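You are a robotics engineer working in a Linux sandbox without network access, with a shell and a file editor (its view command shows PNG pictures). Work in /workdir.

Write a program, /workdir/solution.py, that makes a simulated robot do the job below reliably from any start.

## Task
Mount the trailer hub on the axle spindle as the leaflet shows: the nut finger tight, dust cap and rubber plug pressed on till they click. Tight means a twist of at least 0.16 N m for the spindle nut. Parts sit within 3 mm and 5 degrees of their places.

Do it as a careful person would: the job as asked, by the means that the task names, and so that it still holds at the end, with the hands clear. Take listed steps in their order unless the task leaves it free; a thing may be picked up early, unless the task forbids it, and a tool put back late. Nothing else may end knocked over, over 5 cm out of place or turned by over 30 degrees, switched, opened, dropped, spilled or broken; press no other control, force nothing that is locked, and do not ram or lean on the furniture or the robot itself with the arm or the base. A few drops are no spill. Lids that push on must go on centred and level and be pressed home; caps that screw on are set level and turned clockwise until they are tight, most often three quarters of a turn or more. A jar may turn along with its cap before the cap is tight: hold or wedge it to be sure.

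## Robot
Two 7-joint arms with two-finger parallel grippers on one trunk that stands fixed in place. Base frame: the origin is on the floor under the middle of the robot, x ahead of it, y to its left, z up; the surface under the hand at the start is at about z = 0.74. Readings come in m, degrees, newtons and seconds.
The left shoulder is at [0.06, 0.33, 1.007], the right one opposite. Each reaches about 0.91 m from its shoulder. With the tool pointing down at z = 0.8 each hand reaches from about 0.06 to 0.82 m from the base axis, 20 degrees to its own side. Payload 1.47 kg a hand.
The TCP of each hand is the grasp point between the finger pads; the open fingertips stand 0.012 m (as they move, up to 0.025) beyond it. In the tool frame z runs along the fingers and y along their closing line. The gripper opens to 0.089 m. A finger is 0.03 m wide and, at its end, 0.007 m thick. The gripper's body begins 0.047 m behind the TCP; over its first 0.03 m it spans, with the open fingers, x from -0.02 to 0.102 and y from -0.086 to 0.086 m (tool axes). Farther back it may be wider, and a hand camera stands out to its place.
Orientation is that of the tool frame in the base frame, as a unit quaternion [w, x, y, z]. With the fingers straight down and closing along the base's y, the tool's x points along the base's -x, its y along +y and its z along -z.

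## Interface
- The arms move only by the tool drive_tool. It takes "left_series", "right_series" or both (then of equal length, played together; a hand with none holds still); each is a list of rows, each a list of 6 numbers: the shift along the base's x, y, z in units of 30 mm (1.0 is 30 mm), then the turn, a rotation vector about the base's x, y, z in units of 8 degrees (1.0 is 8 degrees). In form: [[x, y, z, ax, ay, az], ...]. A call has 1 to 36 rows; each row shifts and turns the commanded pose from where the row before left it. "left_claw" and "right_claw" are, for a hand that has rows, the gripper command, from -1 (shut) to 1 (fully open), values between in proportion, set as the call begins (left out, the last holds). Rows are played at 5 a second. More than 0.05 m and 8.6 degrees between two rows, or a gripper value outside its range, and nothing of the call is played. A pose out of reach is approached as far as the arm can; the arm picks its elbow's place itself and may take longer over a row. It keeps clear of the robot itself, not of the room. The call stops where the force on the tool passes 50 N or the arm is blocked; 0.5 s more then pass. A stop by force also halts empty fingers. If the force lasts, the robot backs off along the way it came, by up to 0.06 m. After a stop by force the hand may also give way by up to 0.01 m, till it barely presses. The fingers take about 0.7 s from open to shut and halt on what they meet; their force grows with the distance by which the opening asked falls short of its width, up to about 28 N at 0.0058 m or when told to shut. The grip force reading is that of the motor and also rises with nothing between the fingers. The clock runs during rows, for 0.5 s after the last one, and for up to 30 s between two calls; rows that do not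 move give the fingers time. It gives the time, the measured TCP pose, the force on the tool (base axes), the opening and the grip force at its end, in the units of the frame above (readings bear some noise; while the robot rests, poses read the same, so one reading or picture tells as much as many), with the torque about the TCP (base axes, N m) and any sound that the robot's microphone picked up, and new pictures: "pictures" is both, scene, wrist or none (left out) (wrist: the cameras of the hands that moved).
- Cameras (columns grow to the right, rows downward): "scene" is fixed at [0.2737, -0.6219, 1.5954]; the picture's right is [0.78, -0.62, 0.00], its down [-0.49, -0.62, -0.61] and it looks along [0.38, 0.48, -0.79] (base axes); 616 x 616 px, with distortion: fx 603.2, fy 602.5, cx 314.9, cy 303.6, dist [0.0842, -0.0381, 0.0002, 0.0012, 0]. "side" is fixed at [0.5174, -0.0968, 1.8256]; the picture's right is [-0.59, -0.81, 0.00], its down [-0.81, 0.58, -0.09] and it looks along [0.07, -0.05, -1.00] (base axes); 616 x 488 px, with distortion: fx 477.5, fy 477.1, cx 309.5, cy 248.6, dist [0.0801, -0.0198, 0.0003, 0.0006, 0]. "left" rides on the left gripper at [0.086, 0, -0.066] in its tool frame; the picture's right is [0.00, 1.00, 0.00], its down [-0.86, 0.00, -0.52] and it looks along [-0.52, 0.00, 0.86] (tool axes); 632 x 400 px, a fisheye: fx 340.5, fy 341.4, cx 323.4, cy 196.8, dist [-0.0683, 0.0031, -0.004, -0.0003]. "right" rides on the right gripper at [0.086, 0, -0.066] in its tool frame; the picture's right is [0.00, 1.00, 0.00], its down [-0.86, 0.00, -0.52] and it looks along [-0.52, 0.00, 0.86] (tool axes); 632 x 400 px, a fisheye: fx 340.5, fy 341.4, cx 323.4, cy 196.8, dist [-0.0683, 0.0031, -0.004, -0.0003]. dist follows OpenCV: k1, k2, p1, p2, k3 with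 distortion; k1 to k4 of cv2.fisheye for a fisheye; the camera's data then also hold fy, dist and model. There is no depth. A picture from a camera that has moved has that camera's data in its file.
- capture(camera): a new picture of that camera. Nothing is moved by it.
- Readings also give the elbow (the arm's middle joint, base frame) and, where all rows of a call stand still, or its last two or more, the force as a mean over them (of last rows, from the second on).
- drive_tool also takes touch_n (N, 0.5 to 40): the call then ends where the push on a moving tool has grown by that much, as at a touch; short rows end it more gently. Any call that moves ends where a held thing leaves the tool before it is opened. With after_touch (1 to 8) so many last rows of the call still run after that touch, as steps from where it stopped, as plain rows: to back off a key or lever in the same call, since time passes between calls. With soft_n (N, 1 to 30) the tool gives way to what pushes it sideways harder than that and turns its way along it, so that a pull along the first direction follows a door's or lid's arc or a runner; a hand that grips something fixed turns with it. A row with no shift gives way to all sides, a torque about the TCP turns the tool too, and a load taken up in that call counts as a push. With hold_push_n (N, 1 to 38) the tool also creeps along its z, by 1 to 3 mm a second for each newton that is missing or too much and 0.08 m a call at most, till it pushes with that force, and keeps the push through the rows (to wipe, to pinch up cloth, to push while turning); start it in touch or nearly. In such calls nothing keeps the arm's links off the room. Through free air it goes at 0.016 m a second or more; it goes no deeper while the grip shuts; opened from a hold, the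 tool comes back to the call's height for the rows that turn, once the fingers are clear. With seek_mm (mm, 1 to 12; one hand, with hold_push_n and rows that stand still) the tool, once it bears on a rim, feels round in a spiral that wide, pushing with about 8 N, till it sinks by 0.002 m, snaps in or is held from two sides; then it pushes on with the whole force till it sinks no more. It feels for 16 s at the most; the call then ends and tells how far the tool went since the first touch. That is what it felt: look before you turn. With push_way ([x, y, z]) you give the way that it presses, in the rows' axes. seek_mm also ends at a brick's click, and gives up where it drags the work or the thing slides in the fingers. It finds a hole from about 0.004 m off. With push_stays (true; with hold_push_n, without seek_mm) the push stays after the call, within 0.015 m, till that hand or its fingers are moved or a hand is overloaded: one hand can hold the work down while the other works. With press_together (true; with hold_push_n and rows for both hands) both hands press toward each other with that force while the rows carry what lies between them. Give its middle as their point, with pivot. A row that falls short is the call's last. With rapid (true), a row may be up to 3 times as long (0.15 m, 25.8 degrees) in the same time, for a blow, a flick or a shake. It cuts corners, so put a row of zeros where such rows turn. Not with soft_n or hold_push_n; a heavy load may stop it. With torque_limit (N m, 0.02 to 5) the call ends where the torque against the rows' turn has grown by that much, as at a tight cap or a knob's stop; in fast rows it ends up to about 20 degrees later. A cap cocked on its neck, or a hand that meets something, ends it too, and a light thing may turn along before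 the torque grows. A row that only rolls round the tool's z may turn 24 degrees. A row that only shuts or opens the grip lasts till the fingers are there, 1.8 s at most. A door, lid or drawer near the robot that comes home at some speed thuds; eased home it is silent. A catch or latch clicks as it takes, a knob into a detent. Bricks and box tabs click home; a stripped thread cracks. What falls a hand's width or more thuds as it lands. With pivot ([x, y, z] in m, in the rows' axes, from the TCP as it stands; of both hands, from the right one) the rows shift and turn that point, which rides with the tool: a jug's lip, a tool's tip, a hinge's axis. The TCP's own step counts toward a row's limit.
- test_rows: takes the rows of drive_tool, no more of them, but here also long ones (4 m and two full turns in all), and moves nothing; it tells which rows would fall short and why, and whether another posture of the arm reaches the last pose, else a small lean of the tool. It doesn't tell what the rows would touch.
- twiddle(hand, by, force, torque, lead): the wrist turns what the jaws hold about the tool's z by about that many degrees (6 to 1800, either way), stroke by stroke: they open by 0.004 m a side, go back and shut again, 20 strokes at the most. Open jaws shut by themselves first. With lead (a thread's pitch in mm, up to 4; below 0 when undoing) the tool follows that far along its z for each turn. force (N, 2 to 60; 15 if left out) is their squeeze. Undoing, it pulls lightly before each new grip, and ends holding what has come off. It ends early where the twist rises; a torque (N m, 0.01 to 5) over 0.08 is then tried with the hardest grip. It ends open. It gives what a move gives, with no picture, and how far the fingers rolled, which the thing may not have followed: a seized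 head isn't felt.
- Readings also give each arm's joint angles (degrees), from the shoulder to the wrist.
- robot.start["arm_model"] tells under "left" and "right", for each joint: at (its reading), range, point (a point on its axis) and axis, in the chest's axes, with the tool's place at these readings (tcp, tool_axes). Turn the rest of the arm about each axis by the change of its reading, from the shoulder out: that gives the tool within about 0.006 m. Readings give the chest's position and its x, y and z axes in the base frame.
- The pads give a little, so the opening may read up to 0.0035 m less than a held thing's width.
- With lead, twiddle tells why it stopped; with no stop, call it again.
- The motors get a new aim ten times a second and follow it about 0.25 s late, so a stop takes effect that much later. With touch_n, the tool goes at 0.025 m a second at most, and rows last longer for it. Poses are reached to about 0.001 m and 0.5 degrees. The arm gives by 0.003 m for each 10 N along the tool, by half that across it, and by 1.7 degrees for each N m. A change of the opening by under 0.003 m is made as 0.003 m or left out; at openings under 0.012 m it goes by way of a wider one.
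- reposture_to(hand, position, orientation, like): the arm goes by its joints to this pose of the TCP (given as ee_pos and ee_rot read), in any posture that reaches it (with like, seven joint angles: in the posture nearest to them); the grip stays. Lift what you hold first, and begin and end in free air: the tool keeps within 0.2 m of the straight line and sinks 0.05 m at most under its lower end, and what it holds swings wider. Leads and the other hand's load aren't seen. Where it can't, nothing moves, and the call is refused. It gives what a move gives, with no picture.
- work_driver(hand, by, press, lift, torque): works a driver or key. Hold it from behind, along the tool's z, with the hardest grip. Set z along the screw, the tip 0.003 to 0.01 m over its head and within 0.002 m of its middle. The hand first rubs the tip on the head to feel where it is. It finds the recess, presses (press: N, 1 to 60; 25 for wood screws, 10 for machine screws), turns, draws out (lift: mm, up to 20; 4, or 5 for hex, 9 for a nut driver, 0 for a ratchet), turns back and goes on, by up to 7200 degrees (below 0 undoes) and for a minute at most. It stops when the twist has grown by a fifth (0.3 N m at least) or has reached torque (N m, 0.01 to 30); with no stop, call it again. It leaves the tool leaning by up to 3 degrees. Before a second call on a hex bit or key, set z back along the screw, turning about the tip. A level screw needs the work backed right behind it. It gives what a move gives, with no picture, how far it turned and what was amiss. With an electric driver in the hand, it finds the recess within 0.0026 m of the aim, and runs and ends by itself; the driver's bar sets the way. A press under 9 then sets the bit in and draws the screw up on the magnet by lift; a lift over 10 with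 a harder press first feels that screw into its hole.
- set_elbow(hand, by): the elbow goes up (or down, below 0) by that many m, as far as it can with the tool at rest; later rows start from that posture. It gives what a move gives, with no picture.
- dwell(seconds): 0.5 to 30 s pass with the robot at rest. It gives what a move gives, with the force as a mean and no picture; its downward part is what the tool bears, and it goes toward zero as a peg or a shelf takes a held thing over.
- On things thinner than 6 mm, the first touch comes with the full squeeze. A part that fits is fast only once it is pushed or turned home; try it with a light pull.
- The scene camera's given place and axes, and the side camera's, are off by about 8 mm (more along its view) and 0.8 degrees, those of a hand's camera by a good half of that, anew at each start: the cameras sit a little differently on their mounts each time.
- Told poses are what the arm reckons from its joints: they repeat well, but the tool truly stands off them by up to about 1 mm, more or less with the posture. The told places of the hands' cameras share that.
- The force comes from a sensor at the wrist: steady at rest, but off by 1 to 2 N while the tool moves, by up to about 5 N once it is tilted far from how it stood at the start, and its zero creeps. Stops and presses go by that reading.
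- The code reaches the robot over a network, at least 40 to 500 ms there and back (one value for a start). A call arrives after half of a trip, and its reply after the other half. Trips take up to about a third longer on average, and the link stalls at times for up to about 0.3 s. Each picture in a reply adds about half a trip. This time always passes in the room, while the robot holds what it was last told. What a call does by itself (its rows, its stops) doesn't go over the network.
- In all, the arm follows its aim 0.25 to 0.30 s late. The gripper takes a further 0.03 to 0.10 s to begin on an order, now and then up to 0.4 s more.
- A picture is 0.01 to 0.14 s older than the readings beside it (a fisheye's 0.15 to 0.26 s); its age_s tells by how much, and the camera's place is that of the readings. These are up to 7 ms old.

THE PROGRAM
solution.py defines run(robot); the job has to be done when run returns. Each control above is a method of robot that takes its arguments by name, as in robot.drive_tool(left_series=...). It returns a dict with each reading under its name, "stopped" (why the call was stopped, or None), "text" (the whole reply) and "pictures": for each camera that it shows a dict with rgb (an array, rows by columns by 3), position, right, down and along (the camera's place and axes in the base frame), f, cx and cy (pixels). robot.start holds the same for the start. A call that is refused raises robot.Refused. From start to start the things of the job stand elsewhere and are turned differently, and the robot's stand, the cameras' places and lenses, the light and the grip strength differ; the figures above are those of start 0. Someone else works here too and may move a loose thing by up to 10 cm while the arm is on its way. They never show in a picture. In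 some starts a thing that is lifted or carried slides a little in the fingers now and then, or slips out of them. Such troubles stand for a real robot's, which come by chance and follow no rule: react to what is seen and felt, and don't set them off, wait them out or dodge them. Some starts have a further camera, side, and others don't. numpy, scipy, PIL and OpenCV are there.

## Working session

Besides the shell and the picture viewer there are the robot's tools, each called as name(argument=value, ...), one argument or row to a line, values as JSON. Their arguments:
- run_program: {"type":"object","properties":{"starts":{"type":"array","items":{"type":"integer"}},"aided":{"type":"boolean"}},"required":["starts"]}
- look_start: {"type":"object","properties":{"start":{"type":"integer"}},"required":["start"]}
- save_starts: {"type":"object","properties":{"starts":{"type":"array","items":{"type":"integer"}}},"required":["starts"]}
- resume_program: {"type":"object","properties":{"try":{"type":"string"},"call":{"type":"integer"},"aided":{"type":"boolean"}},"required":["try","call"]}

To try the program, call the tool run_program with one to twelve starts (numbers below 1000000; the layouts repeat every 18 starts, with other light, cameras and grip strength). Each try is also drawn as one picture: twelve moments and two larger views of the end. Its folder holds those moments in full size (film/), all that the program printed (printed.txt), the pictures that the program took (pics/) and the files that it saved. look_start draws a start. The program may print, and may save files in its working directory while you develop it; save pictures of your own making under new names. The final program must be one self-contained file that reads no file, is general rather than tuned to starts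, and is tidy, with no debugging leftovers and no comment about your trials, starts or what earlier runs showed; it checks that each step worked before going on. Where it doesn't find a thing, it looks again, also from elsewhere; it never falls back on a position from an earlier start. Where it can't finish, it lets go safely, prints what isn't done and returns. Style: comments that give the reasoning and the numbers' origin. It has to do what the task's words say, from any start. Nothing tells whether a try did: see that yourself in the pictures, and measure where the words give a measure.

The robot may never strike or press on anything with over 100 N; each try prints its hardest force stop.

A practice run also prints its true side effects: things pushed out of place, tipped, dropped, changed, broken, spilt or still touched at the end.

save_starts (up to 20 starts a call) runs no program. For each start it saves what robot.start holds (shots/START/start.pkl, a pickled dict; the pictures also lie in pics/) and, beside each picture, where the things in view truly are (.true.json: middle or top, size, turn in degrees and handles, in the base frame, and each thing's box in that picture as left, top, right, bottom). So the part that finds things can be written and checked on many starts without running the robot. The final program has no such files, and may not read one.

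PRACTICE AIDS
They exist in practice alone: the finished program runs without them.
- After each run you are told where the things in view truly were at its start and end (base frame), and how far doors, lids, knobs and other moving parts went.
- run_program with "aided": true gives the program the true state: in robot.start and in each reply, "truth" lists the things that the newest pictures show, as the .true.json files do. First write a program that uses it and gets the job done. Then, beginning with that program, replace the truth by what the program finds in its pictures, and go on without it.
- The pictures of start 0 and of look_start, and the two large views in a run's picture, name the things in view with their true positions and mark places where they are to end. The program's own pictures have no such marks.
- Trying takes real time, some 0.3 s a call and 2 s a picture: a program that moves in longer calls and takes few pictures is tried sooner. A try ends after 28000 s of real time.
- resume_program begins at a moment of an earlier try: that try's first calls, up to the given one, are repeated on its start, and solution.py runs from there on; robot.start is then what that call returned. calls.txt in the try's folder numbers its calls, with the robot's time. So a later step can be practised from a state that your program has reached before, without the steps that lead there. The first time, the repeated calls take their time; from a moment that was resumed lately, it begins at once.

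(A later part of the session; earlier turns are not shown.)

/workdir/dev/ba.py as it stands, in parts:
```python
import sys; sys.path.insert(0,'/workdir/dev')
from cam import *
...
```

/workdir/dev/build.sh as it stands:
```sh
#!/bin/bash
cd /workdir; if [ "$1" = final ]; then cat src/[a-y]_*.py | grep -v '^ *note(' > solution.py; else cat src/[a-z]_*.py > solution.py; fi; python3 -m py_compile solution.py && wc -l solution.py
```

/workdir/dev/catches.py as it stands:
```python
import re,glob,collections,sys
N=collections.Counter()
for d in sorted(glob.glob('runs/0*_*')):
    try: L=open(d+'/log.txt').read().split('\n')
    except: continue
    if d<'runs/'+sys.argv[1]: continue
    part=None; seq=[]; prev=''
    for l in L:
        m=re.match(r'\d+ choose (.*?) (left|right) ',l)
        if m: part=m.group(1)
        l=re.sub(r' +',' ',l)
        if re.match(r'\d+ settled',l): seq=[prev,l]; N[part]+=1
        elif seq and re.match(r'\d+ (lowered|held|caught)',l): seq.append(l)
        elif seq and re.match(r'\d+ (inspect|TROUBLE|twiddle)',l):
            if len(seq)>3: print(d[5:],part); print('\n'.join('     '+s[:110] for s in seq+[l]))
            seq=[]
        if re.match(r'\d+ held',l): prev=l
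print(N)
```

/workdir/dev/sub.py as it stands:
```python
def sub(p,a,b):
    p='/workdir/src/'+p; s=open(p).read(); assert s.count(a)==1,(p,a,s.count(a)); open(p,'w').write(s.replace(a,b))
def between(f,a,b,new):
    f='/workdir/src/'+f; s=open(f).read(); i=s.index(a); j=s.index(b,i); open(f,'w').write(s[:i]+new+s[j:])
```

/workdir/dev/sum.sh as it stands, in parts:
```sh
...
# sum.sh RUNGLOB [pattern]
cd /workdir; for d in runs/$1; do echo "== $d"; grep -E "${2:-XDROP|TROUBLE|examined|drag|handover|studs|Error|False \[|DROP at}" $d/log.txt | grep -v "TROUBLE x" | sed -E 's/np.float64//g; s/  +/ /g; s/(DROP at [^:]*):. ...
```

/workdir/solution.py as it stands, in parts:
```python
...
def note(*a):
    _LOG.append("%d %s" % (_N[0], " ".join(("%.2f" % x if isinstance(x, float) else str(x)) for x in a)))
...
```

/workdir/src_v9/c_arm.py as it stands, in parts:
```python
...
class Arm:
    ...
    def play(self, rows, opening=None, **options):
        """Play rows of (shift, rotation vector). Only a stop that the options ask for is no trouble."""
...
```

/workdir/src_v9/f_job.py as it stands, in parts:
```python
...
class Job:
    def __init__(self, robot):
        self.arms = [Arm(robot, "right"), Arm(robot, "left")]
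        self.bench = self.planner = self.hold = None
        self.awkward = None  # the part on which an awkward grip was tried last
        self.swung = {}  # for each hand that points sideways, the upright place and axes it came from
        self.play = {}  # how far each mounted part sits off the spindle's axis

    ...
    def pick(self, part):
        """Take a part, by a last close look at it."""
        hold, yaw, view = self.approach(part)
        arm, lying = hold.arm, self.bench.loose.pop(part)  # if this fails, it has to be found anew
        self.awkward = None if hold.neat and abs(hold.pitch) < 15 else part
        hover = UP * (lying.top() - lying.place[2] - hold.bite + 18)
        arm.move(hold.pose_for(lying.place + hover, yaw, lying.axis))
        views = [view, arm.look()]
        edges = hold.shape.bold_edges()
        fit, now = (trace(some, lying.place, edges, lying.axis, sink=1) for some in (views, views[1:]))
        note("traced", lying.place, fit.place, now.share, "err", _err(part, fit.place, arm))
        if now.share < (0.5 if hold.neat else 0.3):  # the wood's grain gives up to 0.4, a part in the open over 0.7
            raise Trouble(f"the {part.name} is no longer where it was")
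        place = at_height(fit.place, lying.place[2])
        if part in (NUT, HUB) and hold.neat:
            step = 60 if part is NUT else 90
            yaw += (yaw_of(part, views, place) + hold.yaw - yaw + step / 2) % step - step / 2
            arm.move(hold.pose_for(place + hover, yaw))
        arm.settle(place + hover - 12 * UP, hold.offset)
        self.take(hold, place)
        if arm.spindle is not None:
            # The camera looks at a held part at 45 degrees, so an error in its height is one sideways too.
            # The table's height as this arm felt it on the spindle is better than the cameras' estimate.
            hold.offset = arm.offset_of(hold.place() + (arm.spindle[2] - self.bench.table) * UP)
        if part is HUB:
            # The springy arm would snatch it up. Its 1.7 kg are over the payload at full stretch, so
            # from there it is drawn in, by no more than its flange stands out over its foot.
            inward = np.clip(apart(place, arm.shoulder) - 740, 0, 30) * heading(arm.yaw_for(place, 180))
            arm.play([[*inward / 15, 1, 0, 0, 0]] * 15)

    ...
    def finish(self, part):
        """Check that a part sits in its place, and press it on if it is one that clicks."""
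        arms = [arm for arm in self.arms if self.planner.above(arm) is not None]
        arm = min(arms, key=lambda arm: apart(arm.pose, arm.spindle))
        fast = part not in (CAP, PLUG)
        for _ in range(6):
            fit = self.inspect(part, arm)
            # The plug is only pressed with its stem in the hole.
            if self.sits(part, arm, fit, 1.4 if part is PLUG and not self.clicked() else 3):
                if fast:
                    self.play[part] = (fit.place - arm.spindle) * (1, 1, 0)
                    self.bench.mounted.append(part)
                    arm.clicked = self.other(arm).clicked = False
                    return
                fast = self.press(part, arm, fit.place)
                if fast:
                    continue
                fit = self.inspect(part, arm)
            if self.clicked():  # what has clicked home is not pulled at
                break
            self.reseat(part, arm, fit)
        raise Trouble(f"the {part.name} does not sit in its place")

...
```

```bash
cd /workdir; python3 - <<'EOF'
import sys; sys.path[:0]=['/workdir/dev']
from sub import *
sub('f_job.py','''                    self.play[part] = (fit.place - arm.spindle) * (1, 1, 0)
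''','''                    # Its top is what was seen; an error in its tilt would shift the underside.
                    self.play[part] = (fit.place + part.height * fit.axis - arm.spindle) * (1, 1, 0)
''')
sub('f_job.py',"# how far each mounted part sits off the spindle's axis","# how far the top of each mounted part is off the spindle's axis")
EOF
python3 dev/catches.py 053; grep -h " held " runs/053*/log.txt | sed -E 's/ +/ /g' | awk '{$1=""; print}' | sort | cut -c1-110
```

```text
Counter({'rubber plug': 13, 'grease seal': 8, 'large bearing': 8, 'hub': 8, 'small bearing': 8, 'washer': 8, 'nut': 8, 'nut retainer': 8, 'dust cap': 8})
 [play<move] stopped in row 7 (right hand): the held thing left the tool; the commanded pose is now the measur
 held dust cap 55.20 15.70 [ 0.72 -1.05 3.26] 0.62 err [ 1. -1. -0.9] t0
 held dust cap 55.60 16.60 [-0.68 0.58 -0. ] 0.63 err [-0.2 0.8 -0.1] t0
 held dust cap 55.90 19.00 [-1.08 0.97 -0.2 ] 0.59 err [0.5 0.8 0.5] t0
 held dust cap 56.40 16.00 [ 0.84 -0.78 0. ] 0.62 err [ 0.9 -1.6 -0.1] t0
 held dust cap 56.40 16.50 [-1.55 0.22 -0. ] 0.62 err [-1. 0.1 1.1] t0
 held dust cap 56.40 16.60 [-0.65 -1.2 -0. ] 0.60 err [-0.2 -0.8 0.5] t0
 held dust cap 56.40 17.20 [0.7 0.93 0. ] 0.64 err [0.3 1.2 0.2] t0
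 held dust cap 56.40 18.30 [1.11 0.28 0.01] 0.57 err [ 1.4 -0.2 0.2] t0
 held hub 54.00 23.60 [-0.21 -1.68 2.33] 0.59 err [ 1. -1.9 -0.5] t0
 held hub 54.00 24.80 [1.07 0.52 0.2 ] 0.52 err [ 0.9 0.8 -2.2] t1
 held hub 54.00 25.70 [ 0.69 -0.06 0.13] 0.57 err [ 0.6 0.5 -0.6] t0
 held hub 54.00 25.70 [ 0.7 -0.44 0.01] 0.58 err [ 1.2 -1.3 -0.3] t0
 held hub 54.10 24.70 [-0.26 -0.49 -0. ] 0.54 err [ 0.6 -0.2 -0.7] t1
 held hub 54.10 25.30 [-0.34 0.63 -0. ] 0.60 err [ 1.3 0.1 -0.6] t0
 held hub 54.10 25.40 [ 0.27 0.22 -0. ] 0.60 err [ 0.7 0.2 -0. ] t1
 held hub 54.10 26.20 [-0.45 -0.13 -0.01] 0.62 err [-0.2 -0.2 -0.3] t0
 held large bearing 49.90 25.60 [ 0.5 1.02 -0. ] 0.88 err [-0.5 1.4 -0.1] t1
 held large bearing 50.00 14.20 [0.92 0.14 0. ] 0.82 err [ 0.9 0.3 -1.5] t1
 held large bearing 50.00 15.60 [-0.07 0.28 -0.01] 0.82 err [0.6 0.5 0.1] t1
 held large bearing 50.70 17.00 [-0.74 -1.27 -0. ] 0.90 err [ 0.1 -1.2 0.9] t0
 held large bearing 51.60 16.70 [-0.42 0.05 0. ] 0.83 err [ 0.2 1.4 -0.6] t0
 held large bearing 51.60 27.50 [-0.32 1.06 0. ] 0.88 err [ 0.3 1.1 -0. ] t0
 held large bearing 52.00 17.90 [-1.01 0.21 -0. ] 0.82 err [-0.2 -0. -0.4] t0
 held large bearing 52.40 22.90 [-0.11 -0.02 0. ] 0.93 err [ 0.6 -1.1 0.9] t0
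 held nut 26.70 27.50 [-0.01 0.76 0. ] 0.93 err [0.2 0.3 0.3] t0
 held nut 26.80 16.70 [-0.55 -0.15 0. ] 0.97 err [0. 0.5 0.4] t0
 held nut 26.80 22.30 [-0.98 -0.11 -0.01] 0.97 err [ 0.2 -0.2 -0.1] t1
 held nut 26.90 16.50 [0.28 0.07 0. ] 0.97 err [-0.6 -0.8 0.5] t1
 held nut 26.90 16.80 [-1.57 -0.86 -0. ] 0.93 err [ 0.1 -1.4 0.2] t1
 held nut 26.90 16.90 [-1.11 0.17 -0. ] 0.98 err [-0. -0.4 0.2] t1
 held nut 26.90 27.20 [-0.89 -0.11 -0. ] 0.95 err [-0.6 0.1 0.8] t0
 held nut 27.10 17.00 [ 0.54 -1.2 -0. ] 0.83 err [ 0.5 -1. -0. ] t0
 held nut retainer 36.00 17.10 [-0.39 0.98 0. ] 0.73 err [0. 1. 0.2] t0
 held nut retainer 36.40 15.20 [ 0.33 0.03 -0. ] 0.78 err [ 0.7 -1.2 0.5] t1
 held nut retainer 36.70 21.50 [-0.7 0.86 0. ] 0.72 err [0.8 0.7 0.2] t0
 held nut retainer 36.80 16.30 [-0.15 -1.06 0. ] 0.77 err [ 0.3 -1.1 0.8] t0
 held nut retainer 36.80 24.40 [1.57 0.9 0.01] 0.78 err [0.4 0.7 0.1] t1
 held nut retainer 37.20 16.40 [ 0.09 -0.73 -0. ] 0.69 err [ 0.4 -1.1 0.4] t0
 held nut retainer 37.20 16.60 [ 0.04 -0.35 -0. ] 0.72 err [-0.7 -0.5 0.7] t0
 held nut retainer 37.20 16.80 [ 1.96 -1.48 0. ] 0.75 err [ 0.7 -1.3 0.2] t1
 held rubber plug 31.30 11.00 [-1.54 0.42 -0. ] 0.37 err [-0.1 0.1 1.4] t6
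 held rubber plug 31.30 8.70 [-0.02 0.09 -0. ] 0.60 err [ 1.7 -0.3 -0.3] t1
 held rubber plug 31.50 8.80 [ 0.02 -0.93 -0. ] 0.67 err [ 0.7 -1.1 -0.1] t0
 held rubber plug 31.60 10.20 [-1. 0.38 -0. ] 0.62 err [-0.8 0.5 1.1] t0
 held rubber plug 31.60 10.50 [0.15 0.16 0.03] 0.63 err [-0.5 0.1 0.9] t0
 held rubber plug 31.60 13.10 [-0.64 0.78 -0. ] 0.62 err [-0.3 0.3 0.8] t0
 held rubber plug 31.60 8.20 [-1.05 -0.02 -0. ] 0.57 err [0.5 0.4 0.8] t1
 held rubber plug 31.70 8.90 [-0.16 -1.49 -0. ] 0.63 err [ 0.6 -0.9 0.5] t0
 held rubber plug 31.90 9.20 [-0.05 -1.32 -0. ] 0.63 err [ 0.7 -1.2 0.4] t0
 held rubber plug 32.00 13.70 [ 0.06 0.09 -0. ] 0.63 err [ 0.3 -0.7 0.8] t0
 held rubber plug 32.00 8.50 [-0.33 -0.22 -0. ] 0.63 err [0.5 1.1 0.4] t0
 held rubber plug 32.10 12.90 [ 0.01 1.07 -0. ] 0.53 err [ 0.5 0.9 -0.4] t0
 held rubber plug 32.10 13.50 [-0.55 0.97 -0. ] 0.60 err [0.1 1.3 1.3] t0
 held small bearing 43.20 27.10 [-0.68 0.62 0. ] 0.68 err [ 0.8 0. -0.2] t1
 held small bearing 43.20 27.20 [-0. 1.04 0. ] 0.75 err [ 0.5 0.7 -0.1] t0
 held small bearing 43.50 19.00 [-0.23 -0.06 -0. ] 0.71 err [-0.1 -0.6 0.6] t1
 held small bearing 43.70 19.20 [-0.55 -0.11 0.1 ] 0.81 err [-0.7 -0.4 0.5] t0
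 held small bearing 43.70 21.50 [ 1.08 0.19 -0. ] 0.77 err [ 1.2 -0.8 0.3] t2
 held small bearing 44.00 19.50 [-0.46 0.2 -0. ] 0.70 err [-0.7 -0.7 0.8] t0
 held small bearing 44.00 22.60 [ 0.05 -0.94 -0. ] 0.73 err [ 0.4 -2.1 0.4] t0
 held small bearing 44.70 22.40 [-0.32 -1.23 -0. ] 0.79 err [ 0.4 -0.9 0.8] t0
 held washer 36.70 15.80 [ 0. -1.33 -0.01] 0.73 err [ 0. -0.9 0.3] t1
 held washer 37.20 16.20 [ 0.12 -0.04 0.02] 0.64 err [-0.9 -0.7 0.9] t1
 held washer 37.20 16.20 [-0.05 -1.06 0. ] 0.73 err [ 0.6 -1.1 -0. ] t0
 held washer 37.20 16.40 [ 0.84 -1.09 0.01] 0.73 err [ 1.1 -1.3 -0. ] t0
 held washer 37.20 16.60 [ 0.26 -1.16 -0. ] 0.69 err [-0.2 -1.2 0.7] t0
 held washer 37.20 16.70 [0.04 0.82 0. ] 0.73 err [ 0.1 0.8 -0.6] t0
 held washer 37.30 21.60 [ 0.21 1.15 -0. ] 0.73 err [-0.3 0.4 -0.5] t0
 held washer 37.30 22.20 [-1.02 0.92 -0. ] 0.68 err [0.4 0.4 0.1] t0
```

```bash
cd /workdir; dev/build.sh
```

```text
1830 solution.py
```

run_program(
  starts=[244,245,247,248,249,250,251,252,253,254,255,256],
  aided=true,
)

```text
start 244: the program ran to its end; ended at 950 s after 411 calls; force stops 0; side effects: none; picture: runs/054_start244/film.png
truly, at the start (base frame, m): grease seal middle [0.792, -0.439, 0.744], turned 32.0 degrees; large bearing middle [0.507, 0.197, 0.748], turned -173.0 degrees; trailer hub middle [0.509, -0.138, 0.778], turned 96.0 degrees; small bearing middle [0.461, -0.314, 0.747], turned -83.0 degrees; thrust washer middle [0.663, -0.201, 0.762], turned -81.0 degrees; nut retainer middle [0.618, -0.292, 0.745], turned 37.0 degrees; spindle nut middle [0.513, 0.304, 0.747], turned -158.0 degrees; dust cap middle [0.509, -0.466, 0.76], turned -6.0 degrees; grease plug middle [0.491, 0.404, 0.746], turned -86.0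 degrees
truly, at the end (base frame, m): grease seal middle [0.66, -0.03, 0.789], turned 80.0 degrees; large bearing middle [0.66, -0.03, 0.802], turned 165.0 degrees; trailer hub middle [0.66, -0.029, 0.824], turned 86.0 degrees; small bearing middle [0.66, -0.03, 0.855], turned -49.0 degrees; thrust washer middle [0.66, -0.03, 0.864], turned -66.0 degrees; nut retainer middle [0.66, -0.03, 0.878], turned 46.0 degrees; spindle nut middle [0.66, -0.03, 0.874], turned -178.0 degrees; dust cap middle [0.66, -0.029, 0.877], turned 44.0 degrees; grease plug middle [0.66, -0.029, 0.901], turned -130.0 degrees
All parts are mounted.
411 calls; ['337 TROUBLE a part slipped out of the left hand']

start 245: the program ran to its end; ended at 896 s after 367 calls; force stops 0; side effects: none; picture: runs/054_start245/film.png
truly, at the start (base frame, m): grease seal middle [0.693, -0.182, 0.744], turned -16.0 degrees; large bearing middle [0.566, 0.352, 0.748], turned -165.0 degrees; trailer hub middle [0.477, 0.201, 0.778], turned 90.0 degrees; small bearing middle [0.614, -0.349, 0.747], turned 132.0 degrees; thrust washer middle [0.537, -0.157, 0.762], turned -85.0 degrees; nut retainer middle [0.615, -0.091, 0.745], turned -84.0 degrees; spindle nut middle [0.521, -0.072, 0.747], turned 166.0 degrees; dust cap middle [0.408, -0.184, 0.76], turned 117.0 degrees; grease plug middle [0.497, 0.085, 0.746], turned -134.0 degrees; washer rest middle [0.537, -0.157, 0.75], turned -85.0 degrees
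truly, at the end (base frame, m): grease seal middle [0.61, 0.02, 0.789], turned 11.0 degrees; large bearing middle [0.61, 0.02, 0.802], turned 171.0 degrees; trailer hub middle [0.61, 0.019, 0.824], turned 93.0 degrees; small bearing middle [0.61, 0.02, 0.855], turned 166.0 degrees; thrust washer middle [0.61, 0.019, 0.864], turned -69.0 degrees; nut retainer middle [0.61, 0.021, 0.877], turned -25.0 degrees; spindle nut middle [0.61, 0.02, 0.873], turned 90.0 degrees; dust cap middle [0.61, 0.019, 0.877], turned 147.0 degrees; grease plug middle [0.61, 0.019, 0.901], turned 80.0 degrees
All parts are mounted.
367 calls; []

start 247: the program ran to its end; ended at 829 s after 367 calls; force stops 0; side effects: none; picture: runs/054_start247/film.png
truly, at the start (base frame, m): grease seal middle [0.345, 0.077, 0.744], turned -35.0 degrees; large bearing middle [0.602, 0.161, 0.748], turned -24.0 degrees; trailer hub middle [0.443, 0.222, 0.778], turned 101.0 degrees; small bearing middle [0.366, -0.405, 0.747], turned -5.0 degrees; thrust washer middle [0.626, -0.165, 0.762], turned -95.0 degrees; nut retainer middle [0.404, -0.219, 0.745], turned 5.0 degrees; spindle nut middle [0.318, 0.164, 0.747], turned -63.0 degrees; dust cap middle [0.356, -0.048, 0.76], turned -67.0 degrees; grease plug middle [0.45, 0.362, 0.746], turned -14.0 degrees
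truly, at the end (base frame, m): grease seal middle [0.511, 0.02, 0.789], turned -20.0 degrees; large bearing middle [0.51, 0.02, 0.802], turned -36.0 degrees; trailer hub middle [0.511, 0.02, 0.824], turned 93.0 degrees; small bearing middle [0.51, 0.02, 0.855], turned 46.0 degrees; thrust washer middle [0.511, 0.02, 0.864], turned -65.0 degrees; nut retainer middle [0.511, 0.021, 0.877], turned 26.0 degrees; spindle nut middle [0.51, 0.02, 0.873], turned 155.0 degrees; dust cap middle [0.511, 0.02, 0.877], turned -48.0 degrees; grease plug middle [0.511, 0.02, 0.901], turned -44.0 degrees
All parts are mounted.
367 calls; []

start 248: the program ran to its end; ended at 858 s after 366 calls; force stops 0; side effects: none; picture: runs/054_start248/film.png
truly, at the start (base frame, m): grease seal middle [0.519, -0.37, 0.744], turned 12.0 degrees; large bearing middle [0.475, 0.187, 0.748], turned -80.0 degrees; trailer hub middle [0.66, 0.102, 0.778], turned 28.0 degrees; small bearing middle [0.519, -0.272, 0.747], turned 59.0 degrees; thrust washer middle [0.519, -0.164, 0.762], turned -80.0 degrees; nut retainer middle [0.615, -0.262, 0.745], turned -153.0 degrees; spindle nut middle [0.48, 0.064, 0.747], turned 114.0 degrees; dust cap middle [0.407, -0.155, 0.76], turned -84.0 degrees; grease plug middle [0.612, 0.27, 0.746], turned -129.0 degrees; washer rest middle [0.519, -0.164, 0.75], turned -80.0 degrees
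truly, at the end (base frame, m): grease seal middle [0.61, -0.03, 0.789], turned 64.0 degrees; trailer hub middle [0.609, -0.031, 0.824], turned 86.0 degrees; small bearing middle [0.61, -0.03, 0.855], turned 77.0 degrees; thrust washer middle [0.61, -0.03, 0.864], turned -72.0 degrees; nut retainer middle [0.61, -0.03, 0.878], turned -133.0 degrees; spindle nut middle [0.61, -0.03, 0.874], turned 125.0 degrees; dust cap middle [0.609, -0.031, 0.877], turned -85.0 degrees; grease plug middle [0.609, -0.031, 0.901], turned -149.0 degrees; washer rest middle [0.519, -0.164, 0.75], turned -80.0 degrees
All parts are mounted.
366 calls; []

start 249: the program ran to its end; ended at 905 s after 382 calls; force stops 0; side effects: none; picture: runs/054_start249/film.png
truly, at the start (base frame, m): grease seal middle [0.527, -0.394, 0.744], turned -146.0 degrees; large bearing middle [0.374, 0.433, 0.748], turned 52.0 degrees; trailer hub middle [0.528, 0.479, 0.778], turned -111.0 degrees; small bearing middle [0.374, -0.086, 0.747], turned 128.0 degrees; thrust washer middle [0.57, -0.147, 0.762], turned -89.0 degrees; nut retainer middle [0.428, -0.377, 0.745], turned -120.0 degrees; spindle nut middle [0.4, 0.12, 0.747], turned 168.0 degrees; dust cap middle [0.309, -0.185, 0.76], turned 113.0 degrees; grease plug middle [0.3, 0.143, 0.746], turned -112.0 degrees; washer rest middle [0.57, -0.147, 0.75], turned -89.0 degrees
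truly, at the end (base frame, m): grease seal middle [0.51, 0.02, 0.789], turned -96.0 degrees; large bearing middle [0.51, 0.02, 0.802], turned 4.0 degrees; trailer hub middle [0.51, 0.02, 0.824], turned 178.0 degrees; small bearing middle [0.51, 0.02, 0.855], turned 148.0 degrees; thrust washer middle [0.51, 0.02, 0.864], turned -66.0 degrees; nut retainer middle [0.51, 0.021, 0.878], turned -70.0 degrees; spindle nut middle [0.51, 0.02, 0.874], turned -166.0 degrees; dust cap middle [0.51, 0.02, 0.877], turned 123.0 degrees; grease plug middle [0.51, 0.02, 0.901], turned -131.0 degrees
All parts are mounted.
382 calls; ['71 TROUBLE the grease seal is no longer where it was']

start 250: the program ran to its end; ended at 856 s after 379 calls; force stops 0; side effects: none; picture: runs/054_start250/film.png
truly, at the start (base frame, m): grease seal middle [0.531, -0.372, 0.744], turned -59.0 degrees; large bearing middle [0.505, 0.132, 0.748], turned -38.0 degrees; trailer hub middle [0.433, -0.121, 0.778], turned 14.0 degrees; small bearing middle [0.461, -0.61, 0.747], turned -49.0 degrees; thrust washer middle [0.714, -0.391, 0.762], turned -77.0 degrees; nut retainer middle [0.651, -0.524, 0.745], turned -99.0 degrees; spindle nut middle [0.596, -0.017, 0.747], turned -158.0 degrees; dust cap middle [0.448, -0.477, 0.76], turned 165.0 degrees; grease plug middle [0.676, -0.048, 0.746], turned 105.0 degrees
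truly, at the end (base frame, m): grease seal middle [0.61, -0.18, 0.789], turned -17.0 degrees; large bearing middle [0.61, -0.18, 0.802], turned -67.0 degrees; trailer hub middle [0.61, -0.18, 0.824], turned -3.0 degrees; small bearing middle [0.61, -0.18, 0.855], turned 5.0 degrees; thrust washer middle [0.61, -0.18, 0.864], turned -55.0 degrees; nut retainer middle [0.61, -0.18, 0.878], turned -58.0 degrees; spindle nut middle [0.61, -0.18, 0.874], turned 174.0 degrees; dust cap middle [0.61, -0.18, 0.877], turned -154.0 degrees; grease plug middle [0.61, -0.18, 0.901], turned 96.0 degrees
All parts are mounted.
379 calls; ['200 TROUBLE the nut is not in the hand']

start 251: the program ran to its end; ended at 795 s after 345 calls; force stops 0; side effects: none; picture: runs/054_start251/film.png
truly, at the start (base frame, m): grease seal middle [0.474, -0.237, 0.744], turned 61.0 degrees; large bearing middle [0.588, 0.096, 0.748], turned -29.0 degrees; trailer hub middle [0.504, -0.055, 0.778], turned 24.0 degrees; small bearing middle [0.443, -0.507, 0.747], turned -94.0 degrees; thrust washer middle [0.609, -0.322, 0.762], turned -82.0 degrees; nut retainer middle [0.57, -0.455, 0.745], turned 131.0 degrees; spindle nut middle [0.48, 0.084, 0.747], turned -105.0 degrees; dust cap middle [0.513, -0.657, 0.76], turned -83.0 degrees; grease plug middle [0.645, -0.061, 0.746], turned -164.0 degrees; washer rest middle [0.609, -0.322, 0.75], turned -82.0 degrees
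truly, at the end (base frame, m): grease seal middle [0.61, -0.18, 0.789], turned 60.0 degrees; large bearing middle [0.61, -0.18, 0.802], turned -53.0 degrees; trailer hub middle [0.61, -0.18, 0.824], turned -2.0 degrees; small bearing middle [0.61, -0.18, 0.855], turned -55.0 degrees; thrust washer middle [0.61, -0.18, 0.864], turned -88.0 degrees; nut retainer middle [0.61, -0.181, 0.877], turned 160.0 degrees; spindle nut middle [0.61, -0.18, 0.873], turned 79.0 degrees; dust cap middle [0.61, -0.18, 0.877], turned -23.0 degrees; grease plug middle [0.61, -0.18, 0.901], turned 177.0 degrees; washer rest middle [0.609, -0.322, 0.75], turned -82.0 degrees
All parts are mounted.
345 calls; []

start 252: the program ran to its end; ended at 1050 s after 469 calls; force stops 0; side effects: none; picture: runs/054_start252/film.png
truly, at the start (base frame, m): grease seal middle [0.552, -0.434, 0.744], turned -68.0 degrees; large bearing middle [0.412, -0.046, 0.748], turned -76.0 degrees; trailer hub middle [0.699, 0.032, 0.778], turned -153.0 degrees; small bearing middle [0.724, -0.15, 0.747], turned -45.0 degrees; thrust washer middle [0.66, -0.295, 0.762], turned -99.0 degrees; nut retainer middle [0.427, -0.189, 0.745], turned 73.0 degrees; spindle nut middle [0.689, 0.215, 0.747], turned -44.0 degrees; dust cap middle [0.509, -0.186, 0.76], turned 91.0 degrees; grease plug middle [0.538, 0.057, 0.746], turned -69.0 degrees; washer rest middle [0.66, -0.295, 0.75], turned -99.0 degrees
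truly, at the end (base frame, m): grease seal middle [0.61, -0.08, 0.789], turned -34.0 degrees; large bearing middle [0.61, -0.08, 0.802], turned -91.0 degrees; trailer hub middle [0.61, -0.081, 0.824], turned -178.0 degrees; small bearing middle [0.61, -0.08, 0.855], turned -34.0 degrees; thrust washer middle [0.61, -0.08, 0.864], turned -82.0 degrees; nut retainer middle [0.61, -0.08, 0.878], turned 73.0 degrees; spindle nut middle [0.61, -0.08, 0.874], turned -67.0 degrees; dust cap middle [0.61, -0.081, 0.877], turned 111.0 degrees; grease plug middle [0.61, -0.081, 0.901], turned -80.0 degrees
All parts are mounted.
469 calls; ['138 TROUBLE a part slipped out of the left hand', '261 TROUBLE a part slipped out of the left hand']

start 253: the program ran to its end; ended at 897 s after 365 calls; force stops 0; side effects: none; picture: runs/054_start253/film.png
truly, at the start (base frame, m): grease seal middle [0.676, -0.284, 0.744], turned -28.0 degrees; large bearing middle [0.437, 0.216, 0.748], turned 11.0 degrees; trailer hub middle [0.628, 0.269, 0.778], turned -168.0 degrees; small bearing middle [0.701, -0.175, 0.747], turned 97.0 degrees; thrust washer middle [0.602, -0.128, 0.762], turned -63.0 degrees; nut retainer middle [0.551, -0.388, 0.745], turned -125.0 degrees; spindle nut middle [0.574, 0.15, 0.747], turned 78.0 degrees; dust cap middle [0.437, -0.245, 0.76], turned 127.0 degrees; grease plug middle [0.436, 0.056, 0.746], turned -142.0 degrees; washer rest middle [0.602, -0.128, 0.75], turned -63.0 degrees
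truly, at the end (base frame, m): grease seal middle [0.61, 0.02, 0.789], turned 11.0 degrees; large bearing middle [0.61, 0.02, 0.802], turned 2.0 degrees; trailer hub middle [0.61, 0.02, 0.824], turned -177.0 degrees; small bearing middle [0.61, 0.02, 0.855], turned 117.0 degrees; thrust washer middle [0.61, 0.02, 0.864], turned -59.0 degrees; nut retainer middle [0.61, 0.02, 0.878], turned -85.0 degrees; spindle nut middle [0.61, 0.02, 0.874], turned -57.0 degrees; dust cap middle [0.61, 0.02, 0.877], turned 148.0 degrees; grease plug middle [0.61, 0.02, 0.901], turned -131.0 degrees
All parts are mounted.
365 calls; []

start 254: the program ran to its end; ended at 878 s after 364 calls; force stops 0; side effects: none; picture: runs/054_start254/film.png
truly, at the start (base frame, m): grease seal middle [0.604, -0.412, 0.744], turned 107.0 degrees; large bearing middle [0.639, 0.433, 0.748], turned 4.0 degrees; trailer hub middle [0.459, -0.053, 0.778], turned -76.0 degrees; small bearing middle [0.691, -0.396, 0.747], turned 58.0 degrees; thrust washer middle [0.604, -0.177, 0.762], turned -109.0 degrees; nut retainer middle [0.399, -0.37, 0.745], turned 148.0 degrees; spindle nut middle [0.68, 0.316, 0.747], turned 36.0 degrees; dust cap middle [0.72, -0.2, 0.76], turned -173.0 degrees; grease plug middle [0.694, 0.126, 0.746], turned -21.0 degrees
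truly, at the end (base frame, m): grease seal middle [0.61, -0.03, 0.789], turned 141.0 degrees; large bearing middle [0.61, -0.03, 0.802], turned -38.0 degrees; trailer hub middle [0.611, -0.03, 0.824], turned -94.0 degrees; small bearing middle [0.61, -0.03, 0.855], turned 100.0 degrees; thrust washer middle [0.61, -0.03, 0.864], turned -48.0 degrees; nut retainer middle [0.61, -0.03, 0.878], turned -171.0 degrees; spindle nut middle [0.61, -0.03, 0.874], turned 2.0 degrees; dust cap middle [0.611, -0.03, 0.877], turned -173.0 degrees; grease plug middle [0.611, -0.03, 0.901], turned -31.0 degrees
All parts are mounted.
364 calls; []

start 255: the program ran to its end; ended at 866 s after 403 calls; force stops 0; side effects: none; picture: runs/054_start255/film.png
truly, at the start (base frame, m): grease seal middle [0.456, -0.304, 0.744], turned 75.0 degrees; large bearing middle [0.732, 0.247, 0.748], turned 119.0 degrees; trailer hub middle [0.526, 0.159, 0.778], turned 96.0 degrees; small bearing middle [0.539, -0.085, 0.747], turned 103.0 degrees; thrust washer middle [0.526, -0.204, 0.762], turned -68.0 degrees; nut retainer middle [0.708, -0.165, 0.745], turned 6.0 degrees; spindle nut middle [0.678, 0.166, 0.747], turned -101.0 degrees; dust cap middle [0.589, -0.337, 0.76], turned 125.0 degrees; grease plug middle [0.554, 0.314, 0.746], turned 105.0 degrees; washer rest middle [0.526, -0.204, 0.75], turned -68.0 degrees
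truly, at the end (base frame, m): grease seal middle [0.609, 0.02, 0.789], turned 109.0 degrees; large bearing middle [0.61, 0.02, 0.802], turned 106.0 degrees; trailer hub middle [0.609, 0.02, 0.824], turned 93.0 degrees; small bearing middle [0.61, 0.02, 0.855], turned 161.0 degrees; thrust washer middle [0.61, 0.02, 0.864], turned -45.0 degrees; nut retainer middle [0.611, 0.02, 0.878], turned 15.0 degrees; spindle nut middle [0.61, 0.02, 0.874], turned -114.0 degrees; dust cap middle [0.609, 0.02, 0.877], turned 154.0 degrees; grease plug middle [0.609, 0.02, 0.901], turned 75.0 degrees; washer rest middle [0.526, -0.204, 0.75], turned -68.0 degrees
All parts are mounted.
403 calls; ['110 TROUBLE a part slipped out of the left hand']

start 256: the program ran to its end; ended at 815 s after 385 calls; force stops 0; side effects: none; picture: runs/054_start256/film.png
truly, at the start (base frame, m): grease seal middle [0.625, -0.317, 0.744], turned -78.0 degrees; large bearing middle [0.487, -0.084, 0.748], turned -178.0 degrees; trailer hub middle [0.685, 0.177, 0.778], turned 169.0 degrees; small bearing middle [0.712, -0.228, 0.747], turned -153.0 degrees; thrust washer middle [0.538, -0.2, 0.762], turned -109.0 degrees; nut retainer middle [0.401, -0.05, 0.745], turned -56.0 degrees; spindle nut middle [0.5, 0.295, 0.747], turned -80.0 degrees; dust cap middle [0.418, -0.224, 0.76], turned -74.0 degrees; grease plug middle [0.508, 0.236, 0.746], turned 13.0 degrees; washer rest middle [0.538, -0.2, 0.75], turned -109.0 degrees
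truly, at the end (base frame, m): grease seal middle [0.61, -0.03, 0.789], turned -32.0 degrees; large bearing middle [0.61, -0.03, 0.802], turned -175.0 degrees; trailer hub middle [0.61, -0.031, 0.824], turned -177.0 degrees; small bearing middle [0.61, -0.03, 0.855], turned -136.0 degrees; thrust washer middle [0.61, -0.03, 0.864], turned -76.0 degrees; nut retainer middle [0.61, -0.03, 0.878], turned -67.0 degrees; spindle nut middle [0.61, -0.03, 0.874], turned -53.0 degrees; dust cap middle [0.61, -0.031, 0.877], turned -64.0 degrees; grease plug middle [0.61, -0.031, 0.901], turned -7.0 degrees; washer rest middle [0.538, -0.2, 0.75], turned -109.0 degrees
All parts are mounted.
385 calls; ['72 TROUBLE the grease seal is no longer where it was']
```

```bash
cd /workdir; grep -E "large bearing" runs/054_start248/log.txt | sed -E 's/ +/ /g' | cut -c1-200; echo; awk '$1>=190 && $1<=235' runs/054_start250/log.txt | sed -E 's/np.float64//g; s/ +/ /g' | cut -c1-170; python3 dev/catches.py 054; for d in runs/054*; do grep -E "inspect rubber" $d/log.txt | sed -E 's/ +/ /g; s/^[0-9]+ inspect rubber plug //; s/\] ([0-9.]+) [0-9.]+ [0-9.]+ err \[.*\]/] \1/' | tr '\n' '|'; echo; done
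```

```text
36 seen large bearing True [474.5 187.5 739.17] 0.67
99 choose large bearing right [ 474.5 187.5 763.49 -130. 0. ] True [ 0. 0. 24.32] 0
114 held large bearing 51.50 17.10 [ 0.99 -1.05 0. ] 0.88 err [-1.6 0.4 1.4] t0
125 inspect large bearing [ 0.52 -1.31 0.58] 2.92 0.56 0.30461416 err [1.6 2. 0.7] t0

192 traced [597. -17. 740.03] [597.29 -17.04 739.73] 0.57 err [-55.8 3.3 -0.4] t0
199 gripped 20.30 0.20 [-0.42 -0. 29.27]
200 TROUBLE the nut is not in the hand
217 stray [635. 31.] 0.62240666
224 silhouette nut [629.71 28.57 747.53] [0. 0. 1.] 0.00 0.62 flat 0.62
224 pose nut [629.71 28.57 740.03] [(True, 0.77, array([629.67, 28.62, 740.03]), 1, 0.86), (True, 0.64, array([629.24, 28.55, 740.09]), 1, 0.88), (True, 0.49, array([629.
224 examined nut True [629.67 28.62 747.53] 0.00 true [629. 29. 747.] t0
224 choose nut right [ 629.67 28.62 769.02 -123.38 0. ] True [ 0. 0. 28.99] 0
229 traced [630.17 29.12 740.03] [630.19 28.96 739.47] 1.00 err [0.6 1. 0. ] t0
Counter({'grease seal': 12, 'large bearing': 12, 'hub': 12, 'small bearing': 12, 'washer': 12, 'nut': 12, 'nut retainer': 12, 'dust cap': 12, 'rubber plug': 12})
[-0.08 -0.18 -0.56] 0.64 t0|[ 0.05 -0.33 -1.56] 0.34 t0|
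[-0.19 -0.06 -0.45] 0.30 t0|[ 0.25 -0.42 -1.41] 0.52 t0|
[ 0.18 0.01 -0.18] 0.27 t0|[ 0.35 0.16 -1.29] 0.26 t0|
[ 0.27 -0.1 0.03] 0.06 t0|[ 0.04 0.05 -1.14] 0.22 t0|
[-0.36 -0.07 -0.3 ] 0.30 t0|[-0.08 -0.11 -1.31] 0.79 t0|
[-0.26 0.08 -0.25] 0.52 t0|[-0.03 -0.12 -1.92] 0.77 t0|
[-0.17 -0.17 -0.23] 0.20 t0|[ 0.04 -0.15 -1.52] 0.21 t0|
[-0.12 0. -0.65] 0.45 t0|[ 0.3 -0.02 -1.66] 0.21 t0|
[-0.38 -0.06 -0.24] 0.53 t0|[-0.28 -0.07 -1.25] 0.13 t0|
[-0.15 0.31 -0.29] 0.35 t0|[-0.5 -0.05 -1.67] 0.19 t0|
[-0.41 0.08 -0.32] 0.19 t0|[ 0.05 0.44 -1.58] 0.16 t0|
[-0.1 -0.32 -0.81] 0.24 t0|[ 0.41 -0.7 -1.45] 0.26 t0|
```

```bash
cd /workdir; python3 - <<'EOF'
import re,glob,collections,numpy as np
D=collections.defaultdict(list); F=[]
for d in sorted(glob.glob('/workdir/runs/04[5-9]_*')+glob.glob('/workdir/runs/05[34]_*')):
    part=None
    for l in open(d+'/log.txt'):
        m=re.match(r'\d+ choose (.*?) (left|right) .*\] (True|False)',l.strip())
        if m: part=(m.group(1),m.group(3))
        m=re.match(r'\d+ traced \[.*?\] \[.*?\] ([\d.]+) err (.*)',l)
        if m and part:
            e=re.findall(r'-?\d+\.\d*',m.group(2))
            if len(e)>=3 and np.hypot(float(e[0]),float(e[1]))<6: D[part].append(float(m.group(1)))
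            else: F.append((d[-12:],part[0],m.group(1),m.group(2)[:25]))
for k,v in sorted(D.items()): print(k,len(v),np.round(sorted(v)[:6],2))
for f in F: print(f)
EOF
```

```text
('dust cap', 'True') 53 [0.68 0.69 0.7  0.71 0.72 0.72]
('grease seal', 'True') 57 [0.9  0.91 0.93 0.93 0.93 0.93]
('hub', 'True') 59 [0.78 0.79 0.8  0.81 0.82 0.82]
('large bearing', 'False') 1 [0.97]
('large bearing', 'True') 55 [0.87 0.89 0.89 0.9  0.9  0.9 ]
('nut', 'True') 68 [1. 1. 1. 1. 1. 1.]
('nut retainer', 'True') 55 [0.78 0.82 0.84 0.88 0.9  0.91]
('rubber plug', 'True') 55 [0.97 0.97 0.97 0.97 0.98 0.98]
('small bearing', 'True') 54 [0.89 0.91 0.91 0.92 0.92 0.93]
('washer', 'True') 52 [0.87 0.88 0.92 0.93 0.93 0.93]
('045_start207', 'nut retainer', '0.47', '[-70.7  66.8   0.1] t0')
('045_start208', 'grease seal', '0.98', '-')
('045_start212', 'large bearing', '0.45', '[35.8 41.3  0.9] t0')
('045_start214', 'small bearing', '0.33', '[ 67.1 -19.8  -1.7] t0')
('045_start215', 'hub', '0.22', '[-68.7  18.2  -0.8] t0')
('049_start232', 'large bearing', '0.36', '[84.3 50.  -0.6] t0')
('049_start234', 'grease seal', '0.24', '[-47.1 -41.    0.9] t0')
('053_start238', 'large bearing', '0.43', '[42.8 81.4  0.8] t0')
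('054_start249', 'grease seal', '0.39', '[ 40.8 -55.8   0.6] t0')
('054_start250', 'nut', '0.57', '[-55.8   3.3  -0.4] t0')
('054_start256', 'grease seal', '0.22', '[59.5 11.4 -0.2] t0')
```

```bash
cd /workdir; python3 - <<'EOF'
import sys; sys.path[:0]=['/workdir/dev']
from sub import *
sub('f_job.py',"# the wood's grain gives up to 0.4, a part in the open over 0.7","# the wood's grain gives about 0.4, a part in the open 0.7 to 1")
EOF
dev/build.sh final; grep -c "note(" solution.py; awk 'length>120' solution.py | wc -l; python3 -m pyflakes solution.py 2>&1 | head; grep -nE "_true|_see|_err|open\(" solution.py | head; cp solution.py dev/final_v9.py; rm -rf src_v9; cp -r src src_v9
```

```text
1752 solution.py
0
0
python3.13: No module named pyflakes
```

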